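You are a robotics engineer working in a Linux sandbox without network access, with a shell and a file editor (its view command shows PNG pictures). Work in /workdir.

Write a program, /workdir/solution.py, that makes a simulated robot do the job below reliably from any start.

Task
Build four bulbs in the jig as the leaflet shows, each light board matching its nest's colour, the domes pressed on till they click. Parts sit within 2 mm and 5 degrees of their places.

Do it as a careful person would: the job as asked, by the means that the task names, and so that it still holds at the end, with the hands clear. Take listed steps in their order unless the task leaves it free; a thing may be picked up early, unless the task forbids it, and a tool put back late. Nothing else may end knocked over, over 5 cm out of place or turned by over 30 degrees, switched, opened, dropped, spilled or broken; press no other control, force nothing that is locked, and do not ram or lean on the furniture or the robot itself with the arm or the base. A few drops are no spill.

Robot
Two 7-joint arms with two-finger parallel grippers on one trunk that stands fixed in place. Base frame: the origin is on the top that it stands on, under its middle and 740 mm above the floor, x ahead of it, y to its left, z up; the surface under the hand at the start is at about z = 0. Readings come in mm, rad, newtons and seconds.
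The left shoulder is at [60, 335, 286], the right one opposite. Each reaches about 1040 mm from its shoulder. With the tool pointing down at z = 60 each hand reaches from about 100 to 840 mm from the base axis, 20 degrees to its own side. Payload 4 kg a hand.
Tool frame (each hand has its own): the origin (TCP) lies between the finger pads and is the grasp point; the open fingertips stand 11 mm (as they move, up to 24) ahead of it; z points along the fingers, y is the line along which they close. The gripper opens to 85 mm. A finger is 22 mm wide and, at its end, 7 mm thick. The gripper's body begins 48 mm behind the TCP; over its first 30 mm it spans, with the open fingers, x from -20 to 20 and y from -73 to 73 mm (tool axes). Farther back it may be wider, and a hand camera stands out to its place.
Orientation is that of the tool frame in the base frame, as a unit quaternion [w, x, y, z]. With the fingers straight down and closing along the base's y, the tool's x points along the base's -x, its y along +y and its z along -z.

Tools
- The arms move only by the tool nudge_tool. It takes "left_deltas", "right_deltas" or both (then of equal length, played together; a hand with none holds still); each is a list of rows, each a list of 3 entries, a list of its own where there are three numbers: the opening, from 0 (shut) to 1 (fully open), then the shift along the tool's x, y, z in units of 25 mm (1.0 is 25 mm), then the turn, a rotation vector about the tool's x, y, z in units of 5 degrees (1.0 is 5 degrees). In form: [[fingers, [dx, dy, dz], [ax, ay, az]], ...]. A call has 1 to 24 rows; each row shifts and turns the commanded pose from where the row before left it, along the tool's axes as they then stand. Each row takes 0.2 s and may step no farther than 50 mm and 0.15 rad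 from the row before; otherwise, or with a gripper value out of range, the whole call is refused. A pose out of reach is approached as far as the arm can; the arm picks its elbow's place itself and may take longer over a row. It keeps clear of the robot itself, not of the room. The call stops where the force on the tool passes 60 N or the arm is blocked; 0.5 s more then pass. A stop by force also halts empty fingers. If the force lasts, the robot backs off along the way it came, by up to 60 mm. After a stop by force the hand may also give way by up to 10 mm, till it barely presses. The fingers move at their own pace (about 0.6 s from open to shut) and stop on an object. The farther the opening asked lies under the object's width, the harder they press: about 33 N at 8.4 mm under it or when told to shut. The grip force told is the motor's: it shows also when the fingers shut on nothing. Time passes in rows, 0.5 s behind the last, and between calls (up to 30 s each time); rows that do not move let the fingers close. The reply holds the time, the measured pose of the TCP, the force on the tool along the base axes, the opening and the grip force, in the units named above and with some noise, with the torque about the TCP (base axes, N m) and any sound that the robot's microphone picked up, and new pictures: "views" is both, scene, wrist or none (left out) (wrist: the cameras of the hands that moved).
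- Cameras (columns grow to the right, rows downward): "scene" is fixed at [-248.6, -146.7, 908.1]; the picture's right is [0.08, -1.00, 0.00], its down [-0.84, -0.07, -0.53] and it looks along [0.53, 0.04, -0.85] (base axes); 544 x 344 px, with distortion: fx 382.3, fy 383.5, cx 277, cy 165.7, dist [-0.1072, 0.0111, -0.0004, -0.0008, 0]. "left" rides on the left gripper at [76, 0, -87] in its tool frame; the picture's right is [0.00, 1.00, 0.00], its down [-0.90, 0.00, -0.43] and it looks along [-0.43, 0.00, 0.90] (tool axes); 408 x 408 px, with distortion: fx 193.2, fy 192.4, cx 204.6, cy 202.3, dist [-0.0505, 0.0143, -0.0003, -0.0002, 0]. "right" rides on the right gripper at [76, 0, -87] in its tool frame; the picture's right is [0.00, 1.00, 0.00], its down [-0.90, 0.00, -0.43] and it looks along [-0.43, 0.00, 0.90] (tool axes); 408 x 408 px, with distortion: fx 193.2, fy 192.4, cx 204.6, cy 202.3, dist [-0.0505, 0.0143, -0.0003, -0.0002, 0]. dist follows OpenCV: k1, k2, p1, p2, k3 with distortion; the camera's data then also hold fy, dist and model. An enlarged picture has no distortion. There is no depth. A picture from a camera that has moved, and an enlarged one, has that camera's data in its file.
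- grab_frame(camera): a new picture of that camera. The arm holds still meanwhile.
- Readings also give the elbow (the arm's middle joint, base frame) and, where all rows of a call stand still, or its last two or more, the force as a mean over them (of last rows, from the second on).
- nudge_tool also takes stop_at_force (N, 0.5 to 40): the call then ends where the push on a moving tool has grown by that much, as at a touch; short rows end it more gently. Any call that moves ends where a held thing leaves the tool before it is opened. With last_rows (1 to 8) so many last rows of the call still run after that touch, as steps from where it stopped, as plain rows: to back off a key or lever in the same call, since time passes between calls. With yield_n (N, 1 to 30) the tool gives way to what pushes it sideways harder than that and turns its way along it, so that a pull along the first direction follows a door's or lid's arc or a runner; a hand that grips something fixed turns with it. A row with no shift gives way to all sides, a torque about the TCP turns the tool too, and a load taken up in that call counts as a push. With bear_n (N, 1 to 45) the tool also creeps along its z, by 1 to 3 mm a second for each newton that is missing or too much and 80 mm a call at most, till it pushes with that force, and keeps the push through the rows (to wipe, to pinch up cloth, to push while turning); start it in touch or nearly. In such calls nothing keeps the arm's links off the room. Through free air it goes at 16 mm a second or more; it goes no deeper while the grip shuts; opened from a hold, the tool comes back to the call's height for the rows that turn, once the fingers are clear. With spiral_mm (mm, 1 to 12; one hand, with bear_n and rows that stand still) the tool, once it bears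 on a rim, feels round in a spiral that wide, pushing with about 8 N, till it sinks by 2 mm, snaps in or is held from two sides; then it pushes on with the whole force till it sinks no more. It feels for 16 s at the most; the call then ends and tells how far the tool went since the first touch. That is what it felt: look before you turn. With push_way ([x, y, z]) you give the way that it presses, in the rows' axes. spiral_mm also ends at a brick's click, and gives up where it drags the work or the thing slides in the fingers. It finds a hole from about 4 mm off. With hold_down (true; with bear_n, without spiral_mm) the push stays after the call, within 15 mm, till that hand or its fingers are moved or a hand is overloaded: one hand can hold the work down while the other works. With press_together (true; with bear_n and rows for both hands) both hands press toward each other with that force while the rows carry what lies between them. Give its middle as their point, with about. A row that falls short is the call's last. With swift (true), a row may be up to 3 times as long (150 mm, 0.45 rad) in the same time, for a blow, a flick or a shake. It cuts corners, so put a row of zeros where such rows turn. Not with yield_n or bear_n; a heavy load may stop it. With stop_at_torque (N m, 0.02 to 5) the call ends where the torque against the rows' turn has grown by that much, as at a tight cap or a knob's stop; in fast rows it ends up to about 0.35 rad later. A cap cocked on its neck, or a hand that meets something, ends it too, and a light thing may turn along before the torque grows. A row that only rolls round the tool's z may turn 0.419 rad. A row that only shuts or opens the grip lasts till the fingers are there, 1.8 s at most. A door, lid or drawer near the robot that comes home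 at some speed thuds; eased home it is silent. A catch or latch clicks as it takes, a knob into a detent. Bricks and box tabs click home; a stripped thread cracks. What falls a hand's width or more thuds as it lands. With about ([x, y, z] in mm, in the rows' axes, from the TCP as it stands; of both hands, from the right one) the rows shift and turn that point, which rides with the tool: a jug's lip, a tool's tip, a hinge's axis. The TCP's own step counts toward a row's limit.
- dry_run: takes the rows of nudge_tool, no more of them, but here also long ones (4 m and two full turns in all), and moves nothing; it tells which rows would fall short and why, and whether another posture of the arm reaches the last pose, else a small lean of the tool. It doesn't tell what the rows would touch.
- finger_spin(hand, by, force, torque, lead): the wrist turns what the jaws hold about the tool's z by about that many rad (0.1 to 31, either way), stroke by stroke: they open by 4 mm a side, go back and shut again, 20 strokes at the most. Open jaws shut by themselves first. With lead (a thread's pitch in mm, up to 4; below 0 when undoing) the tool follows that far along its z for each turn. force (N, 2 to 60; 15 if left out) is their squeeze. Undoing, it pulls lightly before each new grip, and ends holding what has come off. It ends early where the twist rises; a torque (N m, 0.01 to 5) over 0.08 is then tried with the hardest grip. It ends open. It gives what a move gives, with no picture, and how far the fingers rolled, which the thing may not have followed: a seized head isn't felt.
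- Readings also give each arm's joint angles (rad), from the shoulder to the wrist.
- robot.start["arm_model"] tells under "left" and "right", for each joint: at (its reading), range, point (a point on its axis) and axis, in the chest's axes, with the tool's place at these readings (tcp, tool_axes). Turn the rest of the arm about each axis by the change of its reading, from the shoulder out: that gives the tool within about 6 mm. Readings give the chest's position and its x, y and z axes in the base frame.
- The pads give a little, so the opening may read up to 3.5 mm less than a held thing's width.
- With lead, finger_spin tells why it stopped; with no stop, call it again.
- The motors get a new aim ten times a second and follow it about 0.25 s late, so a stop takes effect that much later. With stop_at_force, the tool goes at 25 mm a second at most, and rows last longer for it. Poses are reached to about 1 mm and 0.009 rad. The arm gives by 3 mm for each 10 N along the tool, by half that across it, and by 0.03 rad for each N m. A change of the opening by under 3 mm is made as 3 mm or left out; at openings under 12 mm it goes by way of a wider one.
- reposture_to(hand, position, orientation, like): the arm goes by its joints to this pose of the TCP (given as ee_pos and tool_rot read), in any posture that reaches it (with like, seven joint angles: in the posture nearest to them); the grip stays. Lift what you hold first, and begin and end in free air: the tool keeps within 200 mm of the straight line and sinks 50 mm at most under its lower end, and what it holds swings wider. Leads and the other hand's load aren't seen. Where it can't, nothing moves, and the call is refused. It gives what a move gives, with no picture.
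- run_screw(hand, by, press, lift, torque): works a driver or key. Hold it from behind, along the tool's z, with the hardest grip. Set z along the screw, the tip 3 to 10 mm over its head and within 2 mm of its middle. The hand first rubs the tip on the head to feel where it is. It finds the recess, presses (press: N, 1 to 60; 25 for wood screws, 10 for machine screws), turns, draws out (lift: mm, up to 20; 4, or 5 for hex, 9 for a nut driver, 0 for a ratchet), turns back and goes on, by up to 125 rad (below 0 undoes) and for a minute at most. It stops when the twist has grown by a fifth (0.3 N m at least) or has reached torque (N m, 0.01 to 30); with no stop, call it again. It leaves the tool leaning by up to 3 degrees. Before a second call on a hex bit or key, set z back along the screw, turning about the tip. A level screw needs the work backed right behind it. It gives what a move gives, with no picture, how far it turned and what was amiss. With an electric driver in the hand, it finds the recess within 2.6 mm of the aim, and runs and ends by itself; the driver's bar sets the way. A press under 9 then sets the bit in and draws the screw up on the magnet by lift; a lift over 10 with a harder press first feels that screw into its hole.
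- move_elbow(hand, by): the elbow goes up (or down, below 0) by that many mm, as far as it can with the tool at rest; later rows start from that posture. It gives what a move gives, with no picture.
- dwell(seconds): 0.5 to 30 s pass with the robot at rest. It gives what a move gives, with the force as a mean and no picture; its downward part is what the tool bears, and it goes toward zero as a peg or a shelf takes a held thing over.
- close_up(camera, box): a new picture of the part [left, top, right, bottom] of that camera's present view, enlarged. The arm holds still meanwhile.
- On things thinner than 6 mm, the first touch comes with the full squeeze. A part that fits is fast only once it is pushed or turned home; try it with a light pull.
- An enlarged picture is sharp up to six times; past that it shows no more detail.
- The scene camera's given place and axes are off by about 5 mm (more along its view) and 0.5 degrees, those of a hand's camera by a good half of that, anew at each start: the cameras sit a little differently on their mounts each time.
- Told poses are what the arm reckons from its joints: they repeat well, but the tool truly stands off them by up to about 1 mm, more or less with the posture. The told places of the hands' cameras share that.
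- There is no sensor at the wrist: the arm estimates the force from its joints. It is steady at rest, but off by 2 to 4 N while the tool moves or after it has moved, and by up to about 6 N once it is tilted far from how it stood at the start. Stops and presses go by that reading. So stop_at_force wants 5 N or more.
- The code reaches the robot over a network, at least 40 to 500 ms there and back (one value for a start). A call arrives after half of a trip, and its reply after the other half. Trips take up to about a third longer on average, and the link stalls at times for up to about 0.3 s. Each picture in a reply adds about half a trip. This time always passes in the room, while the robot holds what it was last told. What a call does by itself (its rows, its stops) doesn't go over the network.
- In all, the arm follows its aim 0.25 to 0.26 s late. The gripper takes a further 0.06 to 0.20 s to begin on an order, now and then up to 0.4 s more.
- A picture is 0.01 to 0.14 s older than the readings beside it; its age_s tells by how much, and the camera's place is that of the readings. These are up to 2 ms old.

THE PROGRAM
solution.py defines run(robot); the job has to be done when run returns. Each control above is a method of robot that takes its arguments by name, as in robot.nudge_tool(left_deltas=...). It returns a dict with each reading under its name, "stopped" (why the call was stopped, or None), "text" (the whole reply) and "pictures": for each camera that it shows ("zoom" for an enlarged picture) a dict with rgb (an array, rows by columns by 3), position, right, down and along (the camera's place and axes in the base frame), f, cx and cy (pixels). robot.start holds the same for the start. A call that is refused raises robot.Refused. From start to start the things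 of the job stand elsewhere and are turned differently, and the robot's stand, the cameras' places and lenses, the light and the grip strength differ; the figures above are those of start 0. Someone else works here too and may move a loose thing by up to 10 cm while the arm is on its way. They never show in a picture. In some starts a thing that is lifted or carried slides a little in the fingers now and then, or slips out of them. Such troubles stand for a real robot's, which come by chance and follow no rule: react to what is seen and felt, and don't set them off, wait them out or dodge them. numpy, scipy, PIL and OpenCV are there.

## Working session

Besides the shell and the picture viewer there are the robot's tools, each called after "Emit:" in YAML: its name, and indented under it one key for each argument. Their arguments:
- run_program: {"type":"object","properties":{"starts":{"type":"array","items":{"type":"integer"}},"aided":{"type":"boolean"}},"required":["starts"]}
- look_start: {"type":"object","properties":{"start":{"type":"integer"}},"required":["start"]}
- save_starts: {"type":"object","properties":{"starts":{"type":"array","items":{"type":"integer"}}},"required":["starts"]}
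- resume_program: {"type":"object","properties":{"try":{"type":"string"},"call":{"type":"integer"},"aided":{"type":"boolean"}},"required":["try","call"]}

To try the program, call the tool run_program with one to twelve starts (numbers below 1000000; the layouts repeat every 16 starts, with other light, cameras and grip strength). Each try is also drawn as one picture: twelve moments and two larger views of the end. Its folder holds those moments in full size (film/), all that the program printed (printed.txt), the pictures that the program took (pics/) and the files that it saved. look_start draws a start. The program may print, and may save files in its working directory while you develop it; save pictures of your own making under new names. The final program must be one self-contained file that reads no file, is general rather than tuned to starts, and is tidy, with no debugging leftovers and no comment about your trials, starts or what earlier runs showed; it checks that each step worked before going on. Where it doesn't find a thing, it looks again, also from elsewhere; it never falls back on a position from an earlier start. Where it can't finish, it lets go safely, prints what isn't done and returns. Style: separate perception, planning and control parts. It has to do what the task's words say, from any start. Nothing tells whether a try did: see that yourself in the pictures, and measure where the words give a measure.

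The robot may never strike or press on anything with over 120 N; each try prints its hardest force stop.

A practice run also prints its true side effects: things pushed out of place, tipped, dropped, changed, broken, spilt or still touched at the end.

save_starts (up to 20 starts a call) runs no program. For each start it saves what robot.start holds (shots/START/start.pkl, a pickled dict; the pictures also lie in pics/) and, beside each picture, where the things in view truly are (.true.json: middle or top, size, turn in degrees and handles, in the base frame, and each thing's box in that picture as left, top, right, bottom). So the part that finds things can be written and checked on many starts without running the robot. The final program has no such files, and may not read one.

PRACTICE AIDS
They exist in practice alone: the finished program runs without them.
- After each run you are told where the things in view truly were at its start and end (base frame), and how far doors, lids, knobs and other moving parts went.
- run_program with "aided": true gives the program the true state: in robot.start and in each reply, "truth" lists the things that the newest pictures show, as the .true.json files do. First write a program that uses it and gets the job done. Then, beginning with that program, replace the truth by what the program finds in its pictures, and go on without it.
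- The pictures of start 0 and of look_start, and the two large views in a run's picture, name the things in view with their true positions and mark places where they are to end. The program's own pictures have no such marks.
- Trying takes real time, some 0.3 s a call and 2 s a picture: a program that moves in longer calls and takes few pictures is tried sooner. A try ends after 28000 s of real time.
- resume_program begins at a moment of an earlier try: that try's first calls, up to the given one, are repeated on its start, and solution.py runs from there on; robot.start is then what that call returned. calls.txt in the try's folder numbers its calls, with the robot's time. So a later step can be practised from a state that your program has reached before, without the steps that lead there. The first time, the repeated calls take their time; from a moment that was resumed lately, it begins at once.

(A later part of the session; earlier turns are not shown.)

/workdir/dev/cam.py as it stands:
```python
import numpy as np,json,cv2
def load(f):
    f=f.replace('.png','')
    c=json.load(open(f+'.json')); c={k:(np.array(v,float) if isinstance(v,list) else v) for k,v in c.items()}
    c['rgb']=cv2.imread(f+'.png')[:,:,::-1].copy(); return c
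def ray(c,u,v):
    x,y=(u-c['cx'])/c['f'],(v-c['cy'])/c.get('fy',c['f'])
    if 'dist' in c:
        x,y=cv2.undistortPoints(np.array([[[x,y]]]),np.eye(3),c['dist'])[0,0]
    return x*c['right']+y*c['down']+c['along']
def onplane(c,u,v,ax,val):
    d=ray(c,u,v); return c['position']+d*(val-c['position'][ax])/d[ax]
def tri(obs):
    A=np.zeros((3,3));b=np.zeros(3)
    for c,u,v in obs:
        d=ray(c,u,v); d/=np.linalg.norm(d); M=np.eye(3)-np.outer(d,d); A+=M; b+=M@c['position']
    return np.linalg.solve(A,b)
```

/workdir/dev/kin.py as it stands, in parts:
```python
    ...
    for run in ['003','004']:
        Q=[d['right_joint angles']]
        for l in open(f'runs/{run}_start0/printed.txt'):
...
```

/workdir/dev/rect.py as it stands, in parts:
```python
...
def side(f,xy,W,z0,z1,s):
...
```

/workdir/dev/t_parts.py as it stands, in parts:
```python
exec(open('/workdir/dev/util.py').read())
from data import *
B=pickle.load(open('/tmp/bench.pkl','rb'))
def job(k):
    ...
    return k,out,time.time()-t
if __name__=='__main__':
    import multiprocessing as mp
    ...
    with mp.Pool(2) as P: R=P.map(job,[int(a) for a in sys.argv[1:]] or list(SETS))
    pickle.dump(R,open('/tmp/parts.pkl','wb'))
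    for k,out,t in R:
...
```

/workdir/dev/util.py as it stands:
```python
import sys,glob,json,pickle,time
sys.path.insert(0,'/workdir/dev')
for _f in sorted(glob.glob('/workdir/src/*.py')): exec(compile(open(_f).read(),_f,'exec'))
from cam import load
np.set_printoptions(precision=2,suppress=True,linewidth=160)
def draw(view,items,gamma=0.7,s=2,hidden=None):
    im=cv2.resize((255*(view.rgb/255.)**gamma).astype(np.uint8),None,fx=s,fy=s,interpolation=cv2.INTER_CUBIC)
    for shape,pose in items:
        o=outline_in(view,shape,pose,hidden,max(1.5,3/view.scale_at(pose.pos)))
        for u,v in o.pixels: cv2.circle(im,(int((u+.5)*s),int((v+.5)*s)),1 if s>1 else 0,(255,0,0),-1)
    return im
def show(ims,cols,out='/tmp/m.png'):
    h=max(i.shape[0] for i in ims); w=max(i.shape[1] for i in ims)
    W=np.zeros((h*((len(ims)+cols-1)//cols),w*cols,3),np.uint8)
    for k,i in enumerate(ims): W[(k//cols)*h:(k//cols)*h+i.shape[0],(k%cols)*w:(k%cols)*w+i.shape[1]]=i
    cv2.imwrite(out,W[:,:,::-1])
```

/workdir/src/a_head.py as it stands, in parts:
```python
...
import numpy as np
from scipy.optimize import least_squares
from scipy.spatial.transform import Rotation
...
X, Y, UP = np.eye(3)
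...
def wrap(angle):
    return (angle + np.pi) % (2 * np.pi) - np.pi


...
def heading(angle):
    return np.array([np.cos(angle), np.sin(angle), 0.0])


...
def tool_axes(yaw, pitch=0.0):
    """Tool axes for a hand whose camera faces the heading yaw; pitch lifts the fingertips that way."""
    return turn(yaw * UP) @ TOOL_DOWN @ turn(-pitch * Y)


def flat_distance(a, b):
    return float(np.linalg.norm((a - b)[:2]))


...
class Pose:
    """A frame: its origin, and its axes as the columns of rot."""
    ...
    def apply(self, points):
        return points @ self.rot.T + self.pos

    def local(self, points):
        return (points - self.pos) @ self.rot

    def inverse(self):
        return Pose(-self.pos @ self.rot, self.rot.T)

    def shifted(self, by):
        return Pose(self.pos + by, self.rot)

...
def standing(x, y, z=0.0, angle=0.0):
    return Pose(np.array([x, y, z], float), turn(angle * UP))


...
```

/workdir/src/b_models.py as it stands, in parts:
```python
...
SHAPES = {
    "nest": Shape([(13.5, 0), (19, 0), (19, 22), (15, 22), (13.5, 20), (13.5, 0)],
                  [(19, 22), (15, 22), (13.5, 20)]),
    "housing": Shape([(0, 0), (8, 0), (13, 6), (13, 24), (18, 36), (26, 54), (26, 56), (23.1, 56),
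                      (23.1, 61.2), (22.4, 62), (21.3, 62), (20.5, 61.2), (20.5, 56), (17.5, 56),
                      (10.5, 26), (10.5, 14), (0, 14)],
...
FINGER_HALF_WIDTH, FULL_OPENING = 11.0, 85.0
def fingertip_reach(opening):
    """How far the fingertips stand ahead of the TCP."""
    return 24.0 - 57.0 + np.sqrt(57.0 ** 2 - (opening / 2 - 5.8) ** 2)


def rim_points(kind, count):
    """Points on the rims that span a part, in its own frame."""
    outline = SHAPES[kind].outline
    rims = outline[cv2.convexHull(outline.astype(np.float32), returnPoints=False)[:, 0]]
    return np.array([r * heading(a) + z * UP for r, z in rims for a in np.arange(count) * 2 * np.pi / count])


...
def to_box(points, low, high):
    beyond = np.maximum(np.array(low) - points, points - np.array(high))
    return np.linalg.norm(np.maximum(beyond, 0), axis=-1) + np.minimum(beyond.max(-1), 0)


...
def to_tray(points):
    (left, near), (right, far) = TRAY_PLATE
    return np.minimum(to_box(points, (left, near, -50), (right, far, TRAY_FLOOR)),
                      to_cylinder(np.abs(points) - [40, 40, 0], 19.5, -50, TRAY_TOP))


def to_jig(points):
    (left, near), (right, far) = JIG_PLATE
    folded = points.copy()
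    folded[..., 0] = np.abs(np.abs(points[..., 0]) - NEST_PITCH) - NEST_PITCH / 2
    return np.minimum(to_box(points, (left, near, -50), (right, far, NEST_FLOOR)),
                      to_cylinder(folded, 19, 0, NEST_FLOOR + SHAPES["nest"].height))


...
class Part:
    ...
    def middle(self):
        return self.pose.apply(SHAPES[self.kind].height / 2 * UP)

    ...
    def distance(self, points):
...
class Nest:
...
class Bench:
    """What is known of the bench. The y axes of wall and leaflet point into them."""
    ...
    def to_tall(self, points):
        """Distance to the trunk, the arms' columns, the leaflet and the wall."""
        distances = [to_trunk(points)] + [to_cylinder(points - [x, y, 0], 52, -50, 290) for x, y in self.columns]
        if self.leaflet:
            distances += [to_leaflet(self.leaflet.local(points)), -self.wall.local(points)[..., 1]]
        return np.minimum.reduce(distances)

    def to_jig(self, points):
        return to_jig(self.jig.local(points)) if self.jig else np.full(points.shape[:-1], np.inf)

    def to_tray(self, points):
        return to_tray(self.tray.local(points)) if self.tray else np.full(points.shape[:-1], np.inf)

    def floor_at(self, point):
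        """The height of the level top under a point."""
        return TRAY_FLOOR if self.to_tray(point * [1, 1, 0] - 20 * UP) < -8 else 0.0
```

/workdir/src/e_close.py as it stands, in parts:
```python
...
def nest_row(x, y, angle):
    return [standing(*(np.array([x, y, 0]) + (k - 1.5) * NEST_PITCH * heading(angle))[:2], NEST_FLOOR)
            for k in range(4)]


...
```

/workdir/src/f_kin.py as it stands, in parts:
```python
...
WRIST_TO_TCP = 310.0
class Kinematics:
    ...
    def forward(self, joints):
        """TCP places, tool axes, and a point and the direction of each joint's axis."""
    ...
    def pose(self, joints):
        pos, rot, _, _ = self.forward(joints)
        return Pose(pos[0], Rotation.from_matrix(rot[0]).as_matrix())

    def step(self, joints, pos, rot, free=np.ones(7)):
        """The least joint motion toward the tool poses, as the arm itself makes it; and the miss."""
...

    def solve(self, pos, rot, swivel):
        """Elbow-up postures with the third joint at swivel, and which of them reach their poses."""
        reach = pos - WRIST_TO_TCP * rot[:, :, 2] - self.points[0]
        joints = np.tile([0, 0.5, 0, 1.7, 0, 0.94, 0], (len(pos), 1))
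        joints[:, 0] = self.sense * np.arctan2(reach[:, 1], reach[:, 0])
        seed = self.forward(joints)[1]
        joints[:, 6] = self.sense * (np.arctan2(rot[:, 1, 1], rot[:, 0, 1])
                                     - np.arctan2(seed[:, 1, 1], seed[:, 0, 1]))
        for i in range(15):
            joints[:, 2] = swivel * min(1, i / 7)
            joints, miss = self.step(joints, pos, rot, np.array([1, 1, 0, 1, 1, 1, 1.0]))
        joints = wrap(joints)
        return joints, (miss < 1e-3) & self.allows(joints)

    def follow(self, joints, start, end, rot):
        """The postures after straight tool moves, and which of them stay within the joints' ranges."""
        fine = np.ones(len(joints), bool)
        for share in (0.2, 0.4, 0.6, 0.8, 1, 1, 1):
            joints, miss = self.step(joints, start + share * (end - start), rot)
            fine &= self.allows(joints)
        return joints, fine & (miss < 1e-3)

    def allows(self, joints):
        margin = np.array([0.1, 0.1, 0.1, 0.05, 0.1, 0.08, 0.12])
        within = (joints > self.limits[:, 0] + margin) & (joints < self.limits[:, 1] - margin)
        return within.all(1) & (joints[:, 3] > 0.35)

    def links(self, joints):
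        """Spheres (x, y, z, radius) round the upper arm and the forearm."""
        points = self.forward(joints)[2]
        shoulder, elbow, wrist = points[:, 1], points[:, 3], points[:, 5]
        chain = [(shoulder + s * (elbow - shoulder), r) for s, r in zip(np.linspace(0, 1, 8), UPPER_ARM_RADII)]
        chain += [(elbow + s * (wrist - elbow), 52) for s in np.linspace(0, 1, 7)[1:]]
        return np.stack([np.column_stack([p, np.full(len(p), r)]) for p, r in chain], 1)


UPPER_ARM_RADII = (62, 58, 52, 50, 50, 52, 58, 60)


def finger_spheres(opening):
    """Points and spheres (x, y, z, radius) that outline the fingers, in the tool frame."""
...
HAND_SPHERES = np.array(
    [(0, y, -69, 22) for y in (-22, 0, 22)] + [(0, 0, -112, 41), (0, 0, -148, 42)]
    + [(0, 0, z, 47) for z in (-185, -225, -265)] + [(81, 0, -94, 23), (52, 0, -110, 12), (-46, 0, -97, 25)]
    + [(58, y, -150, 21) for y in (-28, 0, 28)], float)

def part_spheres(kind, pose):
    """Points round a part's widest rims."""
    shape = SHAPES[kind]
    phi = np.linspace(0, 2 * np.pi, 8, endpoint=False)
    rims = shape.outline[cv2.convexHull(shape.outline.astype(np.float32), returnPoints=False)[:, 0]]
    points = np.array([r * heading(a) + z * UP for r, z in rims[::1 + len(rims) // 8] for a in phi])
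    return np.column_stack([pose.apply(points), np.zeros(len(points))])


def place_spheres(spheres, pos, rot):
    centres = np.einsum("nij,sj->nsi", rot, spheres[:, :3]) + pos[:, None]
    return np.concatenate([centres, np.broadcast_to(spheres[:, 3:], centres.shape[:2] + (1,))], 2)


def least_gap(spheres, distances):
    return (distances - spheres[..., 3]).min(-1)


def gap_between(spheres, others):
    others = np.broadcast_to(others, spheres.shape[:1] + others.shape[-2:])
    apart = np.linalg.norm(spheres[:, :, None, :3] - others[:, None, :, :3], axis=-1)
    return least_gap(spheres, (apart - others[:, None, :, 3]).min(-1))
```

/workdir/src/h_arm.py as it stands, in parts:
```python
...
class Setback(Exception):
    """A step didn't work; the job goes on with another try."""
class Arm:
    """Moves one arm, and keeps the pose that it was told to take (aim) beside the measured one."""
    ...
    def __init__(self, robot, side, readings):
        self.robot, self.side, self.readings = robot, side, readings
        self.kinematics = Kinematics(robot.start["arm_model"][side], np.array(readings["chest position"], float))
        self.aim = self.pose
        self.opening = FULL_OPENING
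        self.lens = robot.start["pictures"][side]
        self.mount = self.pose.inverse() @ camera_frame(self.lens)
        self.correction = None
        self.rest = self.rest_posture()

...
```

```bash
cd /workdir && python3 - <<'E'
import re
p='src/f_kin.py'; s=open(p).read()
a=s.index('def part_spheres'); b=s.index('def place_spheres')
s=s[:a]+'''def part_spheres(part):
    """Points round a part's rims, as spheres without a radius."""
    points = part.pose.apply(rim_points(part.kind, 8))
    return np.column_stack([points, np.zeros(len(points))])


'''+s[b:]
a=s.index('def least_gap')
s=s[:a]+'''def gap_between(spheres, others):
    """For each posture, the least gap between two sets of spheres."""
    apart = np.linalg.norm(spheres[..., None, :3] - others[..., None, :, :3], axis=-1)
    return (apart - spheres[..., None, 3] - others[..., None, :, 3]).min((-1, -2))


class Room:
    """The room round one arm, as a share of the margins wanted: 0 is a touch, 1 is enough."""
    HAND_MARGIN, LINK_MARGIN = 20.0, 50.0

    def __init__(self, bench, kinematics, other_arm, opening, spare=(), floor=None, load=None):
        """Without a floor the fingers may come close to things, as they have to in a grasp."""
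        self.bench, self.kinematics, self.other_arm, self.floor = bench, kinematics, other_arm, floor
        self.things = [part for part in bench.parts + bench.built if part not in spare]
        self.fingers = finger_spheres(opening)
        if load:
            self.fingers = np.vstack([self.fingers, part_spheres(load)])

    def gap(self, spheres, floor):
        points = spheres[..., :3]
        gaps = np.minimum(self.bench.to_tall(points), points[..., 2] - floor)
        low = points[..., 2] - spheres[..., 3] < 140
        if low.any():
            near = points[low]
            things = [part.distance(near) for part in self.things
                      if to_box(part.middle, near.min(0), near.max(0)) < 110]
            gaps[low] = np.minimum.reduce([gaps[low], self.bench.to_jig(near), self.bench.to_tray(near)] + things)
        return (gaps - spheres[..., 3]).min(-1)

    def for_hand(self, pos, rot):
        fingers, hand = place_spheres(self.fingers, pos, rot), place_spheres(HAND_SPHERES, pos, rot)
        if self.floor is None:
            return np.minimum(self.gap(fingers, -np.inf) / 8, self.gap(hand, 0.0) / self.HAND_MARGIN)
        return np.minimum(self.gap(fingers, self.floor), self.gap(hand, self.floor)) / self.HAND_MARGIN

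    def for_links(self, joints):
        links = self.kinematics.links(joints)
        hand = place_spheres(HAND_SPHERES, *self.kinematics.forward(joints)[:2])
        return np.minimum.reduce([
            self.gap(links[:, 3:], self.floor or 0.0), gap_between(hand, links[:, :6]) + 25,
            gap_between(np.hstack([links[:, 3:], hand]), self.other_arm) - 15]) / self.LINK_MARGIN

    def for_arm(self, joints):
        return np.minimum(self.for_links(joints), self.for_hand(*self.kinematics.forward(joints)[:2]))
'''
s=s.replace('''        return np.stack([np.column_stack([p, np.full(len(p), r)]) for p, r in chain], 1)
''','''        return np.stack([np.column_stack([p, np.full(len(p), r)]) for p, r in chain], 1)

    def spheres(self, joints):
        """Spheres round the whole arm in one posture."""
        hand = np.vstack([HAND_SPHERES, (0, -30, -20, 40), (0, 30, -20, 40)])
        return np.vstack([self.links(joints)[0], place_spheres(hand, *self.forward(joints)[:2])[0]])
''')
open(p,'w').write(s.rstrip()+'\n\n\n')
E
cat > src/g_plan.py <<'E'
# ======================================================================================
# Planning: grips, stations, paths and carries
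# ======================================================================================

@dataclass(frozen=True)
class Handling:
    """How a kind of part is held, and where it goes. Heights of seats count from the nest's floor."""
    width: float        # across the part where it is pinched
    pinch: float        # height of the pinch on the part
    room: float         # how far under the pinch the fingers may reach
    seat: float         # height of the part's base once it is in place
    rim: float          # height of the rim that it has to pass
    clear: float        # height that the fingers have to stay above
    pitch: float        # how far the hand may lean, in degrees


HANDLING = {
    "housing": Handling(width=52, pinch=55, room=20, seat=0, rim=22, clear=24, pitch=48),
    "driver": Handling(width=20, pinch=27.5, room=4.5, seat=14, rim=62, clear=63.5, pitch=36),
    "sink": Handling(width=40, pinch=11.5, room=5, seat=56, rim=62, clear=63, pitch=24),
    "board": Handling(width=14, pinch=10.5, room=6, seat=67.3, rim=70, clear=71.3, pitch=24),
    "dome": Handling(width=55, pinch=15.5, room=11, seat=56, rim=62, clear=56, pitch=24),
}
YAWS = np.arange(24) * np.pi / 12
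SWIVELS = np.array([0.0, -0.7, 0.7, -1.4, 1.4])
LEAST_ROOM, RELEASE_GAP = 0.35, 10.0
CLUTTER_HEIGHT, HOVER_GAP = 62.0, 32.0


def stack(poses):
    return np.array([pose.pos for pose in poses]), np.array([pose.rot for pose in poses])


def grips(part, floor):
    """The ways to pinch a part: for each grip (the tool in the part's frame), the tool poses that make it."""
    way, found = HANDLING[part.kind], {}
    room = part.pose.apply(way.pinch * UP)[2] - floor - 2 if part.lying else way.room
    steepest = 84 if part.lying else way.pitch
    for pitch, yaw in itertools.product(np.radians(np.arange(-steepest, steepest + 1, 12)), YAWS):
        dx, dy, dz = -(part.pose.rot @ tool_axes(yaw, pitch))[2]
        if abs(dy) > 0.3 or dz < 0.5:
            continue
        aside = np.clip(FINGER_HALF_WIDTH - (room - 9 * dz) / (abs(dx) + 1e-6), 0, min(6, 18 * abs(dx)))
        inset = min(9, (room - (FINGER_HALF_WIDTH - aside) * abs(dx) - (way.width / 2 + 14) * abs(dy)) / dz)
        if inset > 3:
            pad = np.array([np.sign(dx) * aside, 0, fingertip_reach(way.width) - inset])
            grip = Pose(way.pinch * UP - tool_axes(0, pitch) @ pad, tool_axes(0, pitch))
            key = (round(pitch, 2), *pad.round(1))
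            found.setdefault(key, (grip, []))[1].append(part.pose @ standing(0, 0, 0, yaw) @ grip)
    return found


def release_height(kind, grip):
    """How far above its seat a part has to be let go, so that the fingers stay off the rim."""
    way = HANDLING[kind]
    lowest = grip.apply(finger_spheres(way.width)[:, :3])[:, 2].min()
    return max(0.0, way.clear - lowest - way.seat)


@dataclass
class Station:
    """A tool pose, the pose above it that it is approached from, and the arm's posture there."""
    tool: Pose
    hover: Pose
    joints: np.ndarray
    cost: float


@dataclass
class Carry:
    """A plan to take a part to a nest, or without one to a free spot on the table."""
    arm: "Arm"
    part: Part
    nest: Nest
    opening: float
    pick: Station
    place: Station
    cost: float


def travel_cost(start, end):
    return 0.12 * np.abs(end - start).max(-1) + 0.1 * np.abs(end - start)[..., :6].max(-1)


class Planner:
    def __init__(self, bench, arms):
        self.bench, self.arms = bench, arms

    def room(self, arm, opening, parked=True, **options):
        other = next(a for a in self.arms if a is not arm)
        spheres = other.kinematics.spheres(other.rest if parked else other.joints)
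        return Room(self.bench, arm.kinematics, spheres, opening, **options)

    def hover_height(self, point):
        """How high fingers and load have to be over a point before the arm swings."""
        tops = [part.pose.pos[2] + SHAPES[part.kind].height for part in self.bench.built
                if flat_distance(part.pose.pos, point) < 200]
        return max(tops + [CLUTTER_HEIGHT]) + HOVER_GAP

    def stations(self, arm, room, tools, lift):
        """The stations, cheapest first, at which the arm can come down by lift to one of the tool poses."""
        pos, rot = stack(tools)
        slack = np.min([room.for_hand(pos + share * lift * UP, rot) for share in (0, 0.15, 0.35, 0.65, 1)], 0)
        index = np.repeat(np.flatnonzero(slack > LEAST_ROOM), len(SWIVELS))
        if not len(index):
            return []
        swivel = np.resize(SWIVELS, len(index))
        high, reached = arm.kinematics.solve(pos[index] + lift * UP, rot[index], swivel)
        index, swivel, high = index[reached], swivel[reached], high[reached]
        if not len(index):
            return []
        low, followed = arm.kinematics.follow(high, pos[index] + lift * UP, pos[index], rot[index])
        slack = np.min([slack[index], room.for_links(high), room.for_links(low)], 0)
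        lean = np.arccos(np.clip(-rot[index, 2, 2], -1, 1))
        cost = 8 * np.maximum(1.2 - slack, 0) ** 2 + 3 * lean ** 2 + lean + 0.25 * swivel ** 2
        return [Station(tools[index[i]], tools[index[i]].shifted(lift * UP), high[i], cost[i])
                for i in np.argsort(cost) if followed[i] and slack[i] > LEAST_ROOM]

    def picks(self, arm, part, tools, opening):
        lift = self.hover_height(part.middle) - part_spheres(part)[:, 2].min()
        return self.stations(arm, self.room(arm, opening, spare=[part]), tools, lift)

    def places(self, arm, part, grip, seat, spare):
        """Stations that set a part, held in this grip, down on a seat."""
        tools = [standing(*seat, yaw) @ grip for yaw in YAWS]
        room = self.room(arm, HANDLING[part.kind].width + RELEASE_GAP, spare=[part, *spare])
        return self.stations(arm, room, tools, self.hover_height(seat) - seat[2])

    def nest_places(self, arm, part, grip, nest):
        seat = nest.pose.pos + (HANDLING[part.kind].seat + release_height(part.kind, grip)) * UP
        return self.places(arm, part, grip, seat, nest.holds.values())

    def carries(self, part, nests, known):
        """The cheapest carry of a part to each nest that it can be taken to; known keeps places worked out."""
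        best = {}
        ways = sorted(grips(part, self.bench.floor_at(part.middle)).items(), key=lambda way: abs(way[0][0]))
        for (key, (grip, tools)), gap, arm in itertools.product(ways, (14, 8), self.arms):
            extra = 0.15 * (14 - gap) + 0.05 * release_height(part.kind, grip) + 0.4 * (arm is not self.arms[0])
            if len(best) == len(nests) and extra + 3 * key[0] ** 2 > max(carry.cost for carry in best.values()):
                continue
            opening = HANDLING[part.kind].width + gap
            picks = self.picks(arm, part, tools, opening)[:20]
            for nest in nests if picks else []:
                if (arm, key, nest) not in known:
                    known[arm, key, nest] = self.nest_places(arm, part, grip, nest)[:20]
                for pick, place in itertools.product(picks, known[arm, key, nest]):
                    cost = extra + pick.cost + place.cost + travel_cost(pick.joints, place.joints)
                    cost += travel_cost(arm.joints, pick.joints)
                    if nest not in best or cost < best[nest].cost:
                        best[nest] = Carry(arm, part, nest, opening, pick, place, cost)
        return sorted(best.values(), key=lambda carry: carry.cost)

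    def path(self, arm, goal, floor=CLUTTER_HEIGHT):
        """Postures that lead the arm, with its load, to the goal in straight joint moves."""
        room = self.room(arm, arm.opening, parked=False, floor=floor, load=arm.load)
        nodes = np.vstack([arm.joints, goal, self.detours(arm, goal)])
        slack = room.for_arm(nodes)
        for steepness in (1.0, 0.2):
            def wanted(joints):
                rising = [slack[k] - 0.1 + steepness * np.abs(joints - nodes[k])[:, :6].max(1) for k in (0, 1)]
                return np.minimum(0.9, np.minimum(*rising))

            usable = slack >= wanted(nodes)
            lengths = (travel_cost(nodes[:, None], nodes) + 0.1) * usable * usable[:, None]
            checked = set()
            while route := shortest_route(lengths):
                unchecked = [edge for edge in zip(route, route[1:]) if edge not in checked]
                if not unchecked:
                    return [joints for a, b in zip(route, route[1:]) for joints in pieces(nodes[a], nodes[b], 0.9, 6)]
                a, b = unchecked[0]
                between = pieces(nodes[a], nodes[b], 0.04, 7)
                checked.add((a, b))
                if (room.for_arm(between) < wanted(between)).any():
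                    lengths[a, b] = lengths[b, a] = 0
        raise Setback(f"no clear path for the {arm.side} arm")

    def detours(self, arm, goal):
        """Postures to go by: raised, shifted aside and tucked up."""
        shifts = np.array([z * UP for z in (40, 110, 220)] + [90 * heading(a) + 50 * UP for a in YAWS[::3]])
        bases = np.repeat([arm.joints, goal, (arm.joints + goal) / 2], len(shifts), 0)
        pos, rot = arm.kinematics.forward(bases)[:2]
        joints, fine = arm.kinematics.follow(bases, pos, pos + np.tile(shifts, (3, 1)), rot)
        tucked = [[base[0], *arm.rest[1:6], roll] for base in (arm.joints, goal, arm.rest)
                  for roll in (arm.joints[6], goal[6])]
        return np.vstack([joints[fine], tucked])


def pieces(start, end, longest, counted):
    """Evenly spaced postures up to end, no more than longest apart in the first counted joints."""
    count = 1 + int(np.abs(end - start)[:counted].max() / longest)
    return np.linspace(start, end, count + 1)[1:]


def shortest_route(lengths):
    """The nodes from the first to the second of a graph, or none; a length of 0 is no edge."""
    before = dijkstra(lengths, indices=0, return_predecessors=True)[1]
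    route = [1]
    while route[0] > 0:
        route.insert(0, int(before[route[0]]))
    return route if route[0] == 0 else []


E
sed -i 's/^from scipy.optimize import least_squares/from scipy.optimize import least_squares\nfrom scipy.sparse.csgraph import dijkstra/' src/a_head.py
sed -i 's/        self.correction = None\n//' src/h_arm.py
python3 - <<'E'
p='/workdir/src/h_arm.py'; s=open(p).read()
s=s.replace("        self.correction = None\n","        self.correction, self.tint, self.load = None, None, None\n")
open(p,'w').write(s)
E
cat > dev/t_plan.py <<'E'
exec(open('/workdir/dev/util.py').read())
B=pickle.load(open('/tmp/bench.pkl','rb')); P={k:o for k,o,t in pickle.load(open('/tmp/parts.pkl','rb'))}
class Rb: pass
def setup(k):
    rb=Rb(); rb.start=pickle.load(open(f'/workdir/shots/{k%16}/start.pkl','rb'))
    rd=dict(rb.start); arms=[Arm(rb,s,rd) for s in('right','left')]
    b=Bench([a.kinematics.points[0][:2] for a in arms],**{n:Pose(*v) for n,v in B[k].items()})
    parts=[Part(kind,Pose(pos,rot),col,s) for _,kind,col,pos,rot,s in P[k]]
    b.parts=[p for kind in HANDLING for p in [q for q in parts if q.kind==kind and not (q.kind=='driver' and q.lying and q.score<0.3) and not(k==30 and q.kind=='housing' and q.lying and q.middle[0]<50 and q.middle[1]<-180)][:4]]
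    b.nests=[Nest(n,c) for n,c in zip(nest_row(*b.jig.pos[:2],np.arctan2(b.jig.rot[1,0],b.jig.rot[0,0])),['orange']*2+['blue']*2)]
    for a in arms: rd[a.side+'_joint angles']=a.rest
    return rd,arms,b,Planner(b,arms)
def lean(p): return int(round(np.degrees(np.arccos(-p.rot[2,2]))*np.sign(p.rot[2,0])))
def job(k):
    rd,arms,b,pl=setup(k); out=[]; T=time.time(); tp=0
    for kind in HANDLING:
        while todo:=[n for n in b.nests if kind not in n.holds]:
            known={}
            opts=[(p,pl.carries(p,[n for n in todo if p.colour in(None,n.colour)],known)) for p in b.parts if p.kind==kind]
            ok=[c for p,c in opts if c]
            if not ok:
                out.append(f'  FAIL {kind} {[p.middle.round() for p,c in opts]}')
                for n in todo: n.holds[kind]=Part(kind,n.pose.shifted(HANDLING[kind].seat*UP))
                break
            c=max(ok,key=lambda cs:cs[-1].cost-cs[0].cost-3*len(cs))[0]
            a=c.arm; hops=[]; t=time.time()
            try:
                for o in arms:
                    if o is not a and np.abs(o.joints-o.rest).max()>0.01: hops.append(len(pl.path(o,o.rest))); rd[o.side+'_joint angles']=o.rest
                a.opening=c.opening; a.load=None
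                hops.append(len(pl.path(a,c.pick.joints))); rd[a.side+'_joint angles']=c.pick.joints
                a.opening=HANDLING[kind].width; a.load=Part(kind,c.pick.tool.inverse()@c.part.pose); b.parts.remove(c.part)
                hops.append(len(pl.path(a,c.place.joints)))
            except Setback as e: hops.append(str(e))
            tp+=time.time()-t
            if c.part in b.parts: b.parts.remove(c.part)
            rd[a.side+'_joint angles']=c.place.joints; a.load=None
            c.nest.holds[kind]=Part(kind,c.nest.pose.shifted(HANDLING[kind].seat*UP))
            if c.cost-0.05*(27 if kind=='driver' else 0)>2.2 or any(isinstance(h,str) or h>4 for h in hops):
                out.append(f'  {kind}{int(np.degrees(c.part.tilt))} {c.part.middle[:2].round()} {a.side[0]} n{b.nests.index(c.nest)} cost {c.pick.cost:.1f}+{c.place.cost:.1f} lean {lean(c.pick.tool)},{lean(c.place.tool)} gap {c.opening-HANDLING[kind].width} hops {hops}')
    return f'{k} {time.time()-T:.0f}s path {tp:.0f}s\n'+'\n'.join(out)
if __name__=='__main__':
    import multiprocessing as mp
    with mp.Pool(2) as Q:
        for r in Q.imap(job,[int(a) for a in sys.argv[1:]] or list(B)): print(r,flush=True)
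E
OMP_NUM_THREADS=1 timeout 550 python3 dev/t_plan.py 16 17
```

```text
16 31s path 1s
  FAIL housing [array([368.,  25.,  20.])]
17 37s path 1s
  housing73 [429. -66.] r n2 cost 0.9+4.3 lean 19,-60 gap 14 hops [2, 2]
  housing73 [159. 181.] r n3 cost 2.8+4.3 lean 19,-60 gap 14 hops [3, 4]
  housing0 [ 140. -244.] r n0 cost 1.1+0.9 lean -24,-24 gap 14 hops [1, 1]
  driver0 [  95. -201.] l n1 cost 2.7+0.3 lean -12,-12 gap 14 hops [2, 2, 1]
  sink0 [114. -24.] r n0 cost 1.4+0.9 lean -24,-24 gap 14 hops [1, 1]
```

```bash
cd /workdir && cat > dev/t_why.py <<'E'
exec(open('/workdir/dev/t_plan.py').read().split("if __name__")[0])
k=int(sys.argv[1]); xy=np.array([float(sys.argv[2]),float(sys.argv[3]),0])
rd,arms,b,pl=setup(k)
p=min(b.parts,key=lambda p:flat_distance(p.middle,xy))
print(p.kind,p.middle,'axis',p.pose.axis,'leaflet frame',b.leaflet.local(p.middle),b.leaflet.rot.T@p.pose.axis)
for key,(grip,tools) in grips(p,b.floor_at(p.middle)).items():
    s=f'{np.degrees(key[0]):.0f} {key[1:]} n{len(tools)}'
    for a in arms:
        room=pl.room(a,HANDLING[p.kind].width+8,spare=[p]); pos,rot=stack(tools)
        pk=pl.picks(a,p,tools,HANDLING[p.kind].width+8)
        s+=f' | {a.side} hand {room.for_hand(pos,rot).max():.2f} picks {len(pk)} '+(f'{pk[0].cost:.1f} lean {lean(pk[0].tool)}' if pk else '')
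        if pk: s+=' places '+str([round(float(x[0].cost),1) if (x:=pl.nest_places(a,p,grip,n)) else None for n in b.nests])
    print(s)
E
OMP_NUM_THREADS=1 python3 dev/t_why.py 16 368 25;  OMP_NUM_THREADS=1 timeout 550 python3 dev/t_plan.py 18 3 20 21 6 23 24 25 26 27 28 29 30 31
```

```text
housing [368.49  24.55  19.74] axis [0.49 0.82 0.29] leaflet frame [-152.73  -44.37   19.74] [-0.24  0.92  0.29]
-84 (np.float64(-0.0), np.float64(0.0), np.float64(11.3)) n3 | right hand 1.13 picks 14 0.7 lean 18 places [None, None, None, None] | left hand 1.13 picks 10 0.7 lean 18 places [None, None, None, None]
-72 (np.float64(0.0), np.float64(0.0), np.float64(11.3)) n3 | right hand -0.26 picks 0  | left hand -0.26 picks 0 
-60 (np.float64(0.0), np.float64(0.0), np.float64(11.3)) n3 | right hand -1.61 picks 0  | left hand -1.61 picks 0 
-48 (np.float64(0.0), np.float64(0.0), np.float64(11.3)) n3 | right hand -1.92 picks 0  | left hand -1.92 picks 0 
-36 (np.float64(0.0), np.float64(0.0), np.float64(11.3)) n3 | right hand -2.52 picks 0  | left hand -2.52 picks 0 
-24 (np.float64(0.0), np.float64(0.0), np.float64(11.3)) n3 | right hand -2.76 picks 0  | left hand -2.76 picks 0 
24 (np.float64(-0.0), np.float64(0.0), np.float64(11.3)) n3 | right hand -2.37 picks 0  | left hand -2.37 picks 0 
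36 (np.float64(-0.0), np.float64(0.0), np.float64(11.3)) n3 | right hand -2.19 picks 0  | left hand -2.19 picks 0 
48 (np.float64(-0.0), np.float64(0.0), np.float64(11.3)) n3 | right hand -1.22 picks 0  | left hand -1.22 picks 0 
60 (np.float64(-0.0), np.float64(0.0), np.float64(11.3)) n3 | right hand -0.01 picks 0  | left hand -0.01 picks 0 
72 (np.float64(-0.0), np.float64(0.0), np.float64(11.3)) n3 | right hand 1.22 picks 11 0.3 lean 1 places [None, None, None, None] | left hand 1.22 picks 12 0.1 lean 1 places [None, None, None, None]
84 (np.float64(0.0), np.float64(0.0), np.float64(11.3)) n3 | right hand 1.79 picks 13 0.3 lean -11 places [None, None, None, None] | left hand 1.79 picks 11 0.3 lean -11 places [None, None, None, None]
18 41s path 1s
  housing0 [191. 263.] r n1 cost 1.9+0.3 lean -12,-12 gap 14 hops [1, 1]
  sink0 [ 130. -217.] r n1 cost 0.9+0.9 lean -24,-24 gap 14 hops [1, 2, 1]
  sink0 [ 202. -316.] r n3 cost 0.9+0.9 lean -24,-24 gap 14 hops [1, 1]
3 35s path 1s
  sink0 [ 146. -229.] r n0 cost 0.9+0.9 lean -24,-24 gap 14 hops [1, 1]
20 38s path 1s
  housing0 [286. 274.] r n3 cost 0.0+0.0 lean 0,0 gap 14 hops [2, 'no clear path for the right arm']
  housing73 [242. -19.] r n1 cost 0.9+4.5 lean -13,60 gap 14 hops [2, 4]
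  driver0 [118. 200.] r n2 cost 1.5+0.3 lean -12,-12 gap 14 hops [2, 2]
21 32s path 2s
  driver0 [57. 54.] r n1 cost 5.2+0.3 lean -12,-12 gap 8 hops [1, 1]
6 38s path 1s
  housing73 [323.  24.] r n1 cost 1.9+1.8 lean -37,36 gap 14 hops [1, 2]
  driver0 [394. 205.] r n2 cost 5.0+0.3 lean -12,-12 gap 14 hops [3, 2]
23 27s path 1s

24 27s path 1s
  FAIL driver [array([ 154., -295.,   20.])]
25 33s path 1s
  housing73 [390. -45.] r n3 cost 1.0+2.9 lean 25,-48 gap 14 hops [1, 2]
  driver0 [ 74. -53.] l n0 cost 1.3+0.3 lean -12,-12 gap 14 hops [2, 2, 1]
  driver0 [ 126. -212.] l n2 cost 2.8+0.3 lean -12,-12 gap 14 hops [1, 1]
  sink0 [ 264. -283.] l n2 cost 0.0+0.0 lean 0,0 gap 14 hops [2, 'no clear path for the left arm']
26 30s path 1s
  driver0 [ 62. -58.] l n0 cost 1.3+0.3 lean -12,-12 gap 14 hops [2, 2, 1]
  driver0 [399. 258.] r n3 cost 1.3+0.3 lean -12,-12 gap 14 hops [2, 2]
  driver0 [ 163. -245.] l n2 cost 2.7+0.3 lean -12,-12 gap 14 hops [2, 2, 1]
27 42s path 3s
  housing73 [-17. 145.] r n1 cost 2.0+1.8 lean -37,36 gap 14 hops ['no clear path for the right arm']
  housing0 [ 179. -346.] r n3 cost 1.1+0.9 lean -24,-24 gap 14 hops [2, 1]
28 29s path 1s

29 37s path 2s
  driver0 [106. 111.] r n0 cost 0.0+0.0 lean 0,0 gap 14 hops [2, 'no clear path for the right arm']
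  FAIL driver [array([400., 188.,  10.])]
30 29s path 1s
  FAIL housing [array([403., -83.,  20.])]
31 28s path 1s
  driver0 [ 99. -16.] r n1 cost 4.6+0.3 lean -12,-12 gap 14 hops [2, 2, 1]
  driver0 [ 162. -240.] l n3 cost 2.8+0.3 lean -12,-12 gap 14 hops [2, 2, 1]
  board0 [ 855. -238.] r n3 cost 0.9+0.9 lean 24,24 gap 14 hops [2, 2]
```

```bash
cd /workdir && python3 - <<'E'
p='src/f_kin.py'; s=open(p).read()
old=s[s.index('    def solve(self'):s.index('    def follow(self')]
new='''    def solve(self, pos, rot, swivel):
        """Elbow-up postures that reach the poses with the third joint at swivel, and whose each one is."""
        reach = pos - WRIST_TO_TCP * rot[:, :, 2] - self.points[0]
        joints = np.tile([0, 0.5, 0, 1.7, 0, 0.94, 0], (len(pos), 1))
        joints[:, 0] = self.sense * np.arctan2(reach[:, 1], reach[:, 0])
        seed = self.forward(joints)[1]
        joints[:, 6] = self.sense * (np.arctan2(rot[:, 1, 1], rot[:, 0, 1])
                                     - np.arctan2(seed[:, 1, 1], seed[:, 0, 1]))
        for i in range(15):
            joints[:, 2] = swivel * min(1, i / 7)
            joints, miss = self.step(joints, pos, rot, np.array([1, 1, 0, 1, 1, 1, 1.0]))
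        flipped = joints * [1, 1, 1, 1, 1, -1, 1] + [0, 0, 0, 0, np.pi, 0, np.pi]
        joints, index = wrap(np.vstack([joints, flipped])), np.tile(np.arange(len(pos)), 2)
        fine = (miss[index] < 1e-3) & self.allows(joints) & (np.abs(joints[:, 4]) < 2.3)
        return joints[fine], index[fine]

'''
s=s.replace(old,new)
s=s.replace("return within.all(1) & (joints[:, 3] > 0.35)","return within.all(1) & (joints[:, 3] > 0.35) & (np.abs(joints[:, 5]) > 0.2)")
open(p,'w').write(s)
p='src/g_plan.py'; s=open(p).read()
s=s.replace('''        swivel = np.resize(SWIVELS, len(index))
        high, reached = arm.kinematics.solve(pos[index] + lift * UP, rot[index], swivel)
        index, swivel, high = index[reached], swivel[reached], high[reached]
''','''        high, reached = arm.kinematics.solve(pos[index] + lift * UP, rot[index], np.resize(SWIVELS, len(index)))
        index = index[reached]
''').replace("0.25 * swivel ** 2","0.25 * high[:, 2] ** 2")
open(p,'w').write(s)
E
export OMP_NUM_THREADS=1; python3 dev/t_why.py 16 368 25 | grep -v "picks 0 *| left.*picks 0"; python3 dev/t_why.py 30 403 -83| grep -v "picks 0 *| left.*picks 0"; python3 dev/t_why.py 24 154 -295
cat > /tmp/t.py <<'E'
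exec(open('/workdir/dev/t_plan.py').read().split("if __name__")[0])
rd,arms,b,pl=setup(24)
p=min(b.parts,key=lambda p:flat_distance(p.middle,np.array([154,-295,0])))
for key,(grip,tools) in grips(p,0).items():
  for a in arms:
    room=pl.room(a,28,spare=[p]); pos,rot=stack(tools)
    sl=np.min([room.for_hand(pos+s*94*UP,rot) for s in(0,.15,.35,.65,1)],0); i=np.repeat(np.flatnonzero(sl>0.35),5)
    if not len(i): continue
    q,j=a.kinematics.solve(pos[i]+94*UP,rot[i],np.resize(SWIVELS,len(i))); i=i[j]
    if not len(i): print(key[0],a.side,'noik'); continue
    lo,f=a.kinematics.follow(q,pos[i]+94*UP,pos[i],rot[i])
    L=room.for_links(lo); m=np.argmax(L)
    links=a.kinematics.links(lo[m]); hand=place_spheres(HAND_SPHERES,*a.kinematics.forward(lo[m])[:2])
    print(key[0],a.side,len(i),f.sum(),L.max().round(2),room.for_links(q)[m].round(2),q[m],room.gap(links[:,3:],0),gap_between(hand,links[:,:6]),gap_between(np.hstack([links[:,3:],hand]),room.other_arm))
E
python3 /tmp/t.py
```

```text
housing [368.49  24.55  19.74] axis [0.49 0.82 0.29] leaflet frame [-152.73  -44.37   19.74] [-0.24  0.92  0.29]
-84 (np.float64(-0.0), np.float64(0.0), np.float64(11.3)) n3 | right hand 1.13 picks 21 0.7 lean 18 places [None, None, None, None] | left hand 1.13 picks 11 0.7 lean 18 places [None, None, None, None]
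72 (np.float64(-0.0), np.float64(0.0), np.float64(11.3)) n3 | right hand 1.22 picks 16 0.3 lean 1 places [None, None, None, None] | left hand 1.22 picks 13 0.1 lean 1 places [None, None, None, None]
84 (np.float64(0.0), np.float64(0.0), np.float64(11.3)) n3 | right hand 1.79 picks 20 0.3 lean -11 places [None, None, None, None] | left hand 1.79 picks 11 0.3 lean -11 places [None, None, None, None]
housing [403.36 -82.96  19.74] axis [0.66 0.7  0.29] leaflet frame [-54.14 -35.4   19.74] [-0.    0.96  0.29]
-84 (np.float64(-0.0), np.float64(0.0), np.float64(11.3)) n3 | right hand 0.47 picks 7 4.6 lean 11 places [None, None, None, None] | left hand 0.47 picks 5 4.6 lean 11 places [None, None, None, None]
72 (np.float64(-0.0), np.float64(0.0), np.float64(11.3)) n3 | right hand 0.58 picks 17 3.2 lean 1 places [None, None, None, None] | left hand 0.58 picks 15 3.1 lean 1 places [None, None, None, None]
84 (np.float64(0.0), np.float64(0.0), np.float64(11.3)) n3 | right hand 1.39 picks 22 0.3 lean -11 places [None, None, None, None] | left hand 1.39 picks 14 0.3 lean -11 places [None, None, None, None]
driver [ 154.06 -294.93   19.5 ] axis [0. 0. 1.] leaflet frame [ -43.66 -426.81   19.5 ] [0. 0. 1.]
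-12 (np.float64(-3.7), np.float64(0.0), np.float64(20.8)) n24 | right hand -0.46 picks 0  | left hand -0.46 picks 0 
0 (np.float64(0.0), np.float64(0.0), np.float64(19.3)) n24 | right hand -0.28 picks 0  | left hand -0.28 picks 0 
12 (np.float64(3.7), np.float64(0.0), np.float64(20.8)) n24 | right hand 0.59 picks 0  | left hand 0.59 picks 0 
0.21 right noik
0.21 left 13 13 0.27 -0.09 [ 0.86  1.19 -1.4   1.24 -1.94 -1.34 -0.24] [61.96] [275.83] [28.47]
```

```bash
cd /workdir && python3 - <<'E'
p='src/g_plan.py'; s=open(p).read()
a=s.index('    width: float  '); b=s.index('YAWS =')
s=s[:a]+'''    width: float        # across the part where it is pinched
    pinch: float        # height of the pinch on the part
    inset: float        # how far in from the fingertips the pinch should lie
    aside: float        # how far off the pads' middle it may lie
    room: float         # how far under the pinch the fingers may reach
    pitch: float        # how far the hand may lean, in degrees
    seat: float         # height of the part's base once it is in place
    rim: float          # height of the rim that it has to pass
    clear: float        # height that the fingers have to stay above


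HANDLING = {
    "housing": Handling(width=52, pinch=55, inset=9, aside=0, room=20, pitch=48, seat=0, rim=22, clear=24),
    "driver": Handling(width=20, pinch=27.5, inset=4, aside=6, room=20, pitch=48, seat=14, rim=62, clear=63.5),
    "sink": Handling(width=40, pinch=11.5, inset=4.5, aside=6, room=7, pitch=36, seat=56, rim=62, clear=63),
    "board": Handling(width=14, pinch=10.5, inset=5.5, aside=6, room=6.5, pitch=36, seat=67.3, rim=70, clear=71.3),
    "dome": Handling(width=55, pinch=15.5, inset=9, aside=3, room=12, pitch=36, seat=56, rim=62, clear=56),
}
'''+s[b:]
a=s.index('        aside = np.clip('); b=s.index('            pad = ')
s=s[:a]+'''        aside = min(way.aside, 18 * abs(dx))
        corner = (FINGER_HALF_WIDTH - aside) * abs(dx) + (way.width / 2 + 14) * abs(dy)
        inset = min(way.inset, (room - corner) / dz)
        if inset > 3:
'''+s[b:]
open(p,'w').write(s)
E
export OMP_NUM_THREADS=1;  python3 dev/t_why.py 24 154 -295
cat > /tmp/t.py <<'E'
exec(open('/workdir/dev/t_plan.py').read().split("if __name__")[0])
rd,arms,b,pl=setup(16)
p=min(b.parts,key=lambda p:flat_distance(p.middle,np.array([368,25,0])))
for key,(grip,tools) in grips(p,0).items():
 if round(np.degrees(key[0]))==72:
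  for n in b.nests:
   tools=[standing(*n.pose.pos,y)@grip for y in YAWS]
   for a in arms:
    room=pl.room(a,62,spare=[p]); pos,rot=stack(tools)
    sl=np.min([room.for_hand(pos+s*84*UP,rot) for s in(0,.15,.35,.65,1)],0); 
    if a is arms[0]: print(sl.round(1))
    i=np.repeat(np.flatnonzero(sl>-10.35),5)
    q,j=a.kinematics.solve(pos[i]+84*UP,rot[i],np.resize(SWIVELS,len(i))); i=i[j]
    if not len(i): print(key[0],a.side,'noik'); continue
    lo,f=a.kinematics.follow(q,pos[i]+84*UP,pos[i],rot[i])
    L=np.minimum(room.for_links(lo),room.for_links(q))
    print(a.side,{int(k*15):round(float(L[(i==k)&f].max()),1) for k in np.unique(i[f])})
E
python3 /tmp/t.py
```

```text
driver [ 154.06 -294.93   19.5 ] axis [0. 0. 1.] leaflet frame [ -43.66 -426.81   19.5 ] [0. 0. 1.]
-48 (np.float64(-6.0), np.float64(0.0), np.float64(19.8)) n24 | right hand 2.53 picks 42 3.1 lean 48 places [2.9, 2.9, 2.9, 2.9] | left hand 2.53 picks 31 5.7 lean 48 places [2.9, 2.9, 2.9, 2.9]
-36 (np.float64(-6.0), np.float64(0.0), np.float64(19.8)) n24 | right hand 1.22 picks 27 2.6 lean 36 places [1.8, 1.8, 1.8, 1.8] | left hand 1.22 picks 0 
-24 (np.float64(-6.0), np.float64(0.0), np.float64(19.8)) n24 | right hand 0.54 picks 0  | left hand 0.54 picks 0 
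-12 (np.float64(-3.7), np.float64(0.0), np.float64(19.8)) n24 | right hand -0.47 picks 0  | left hand -0.47 picks 0 
0 (np.float64(0.0), np.float64(0.0), np.float64(19.8)) n24 | right hand -0.28 picks 0  | left hand -0.28 picks 0 
12 (np.float64(3.7), np.float64(0.0), np.float64(19.8)) n24 | right hand 0.59 picks 0  | left hand 0.59 picks 0 
24 (np.float64(6.0), np.float64(0.0), np.float64(19.8)) n24 | right hand 1.18 picks 0  | left hand 1.18 picks 0 
36 (np.float64(6.0), np.float64(0.0), np.float64(19.8)) n24 | right hand 2.44 picks 32 1.8 lean -36 places [1.8, 1.8, 1.8, 1.8] | left hand 2.44 picks 27 4.3 lean -36 places [1.8, 1.8, 1.8, 1.8]
48 (np.float64(6.0), np.float64(0.0), np.float64(19.8)) n24 | right hand 1.25 picks 41 2.9 lean -48 places [2.9, 2.9, 2.9, 2.9] | left hand 1.25 picks 22 2.9 lean -48 places [2.9, 2.9, 2.9, 2.9]
[-0.3 -1.2 -0.3 -0.3 -0.1 -0.1 -0.1 -0.4 -0.6 -0.6 -0.6 -0.1 -1.  -2.8 -3.9 -4.2 -3.3 -1.1 -0.2 -0.7 -0.4 -1.2 -0.9 -0.4]
right {0: -0.1, 90: 1.6, 105: 1.7, 120: 1.7, 135: 1.7, 150: 1.5, 165: 0.2, 180: -0.9, 270: 1.5, 285: 1.6, 300: 1.0, 315: 1.2, 330: 0.6, 345: -0.5}
left {0: -0.1, 15: 1.4, 30: -0.0, 45: -0.8, 60: -0.4, 195: -1.7, 210: -1.3, 225: -1.3, 240: -1.2, 255: 0.2, 270: 0.7, 345: -0.5}
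[-0.1 -0.1 -0.1 -0.1 -0.1 -0.1 -0.1 -0.4 -0.6 -0.6 -0.6 -0.1 -1.  -2.8 -3.9 -4.3 -3.8 -2.7 -0.8 -0.1 -0.6 -1.2 -1.2 -1.2]
right {75: 1.6, 90: 1.7, 105: 1.7, 120: 1.7, 135: 1.6, 150: 1.5, 165: 0.2, 270: -0.1, 285: 0.9, 300: 1.6, 315: 1.5, 330: 0.3, 345: 0.1}
left {0: 1.0, 15: 0.4, 30: -0.6, 45: -0.3, 210: -1.3, 225: -1.3, 240: -1.3, 255: -1.3, 270: -0.1, 285: 0.9, 300: 0.4, 315: 1.5, 330: 0.3, 345: 0.1}
[-0.1 -0.1 -0.1 -0.1 -0.1 -0.3 -0.1 -0.4 -0.6 -0.6 -0.6 -0.1 -1.1 -2.8 -3.9 -4.3 -3.9 -2.7 -0.9 -0.1 -0.6 -0.6 -0.6 -0.4]
right {60: 1.6, 75: 1.7, 90: 1.7, 105: 1.7, 120: 1.6, 135: 1.6, 150: 1.6, 255: -1.7, 270: -0.8, 285: 0.3, 300: 1.6, 315: 1.7, 330: 1.2, 345: 1.1}
left {0: 1.1, 15: -0.1, 30: -0.1, 225: -1.0, 240: -1.3, 255: -1.7, 270: -0.8, 285: 0.3, 300: 1.6, 315: 1.6, 330: 1.2, 345: 1.1}
[-0.1 -0.1 -0.4 -0.8 -0.1 -0.1 -0.1 -0.2 -0.7 -0.1 -1.  -1.6 -0.5 -1.4 -3.6 -4.3 -3.9 -2.7 -0.9 -0.1 -0.6 -0.6 -0.6 -0.4]
right {45: 1.4, 60: 1.7, 75: 1.7, 90: 1.7, 105: 1.6, 120: 1.6, 135: 1.6, 255: -1.7, 270: -0.8, 285: 0.3, 300: 1.5, 315: 1.7, 330: 1.7}
left {0: 0.9, 15: 0.4, 240: -1.3, 255: -1.7, 270: -0.8, 285: 0.3, 300: 1.5, 315: 1.6, 330: 1.6, 345: 1.6}
```

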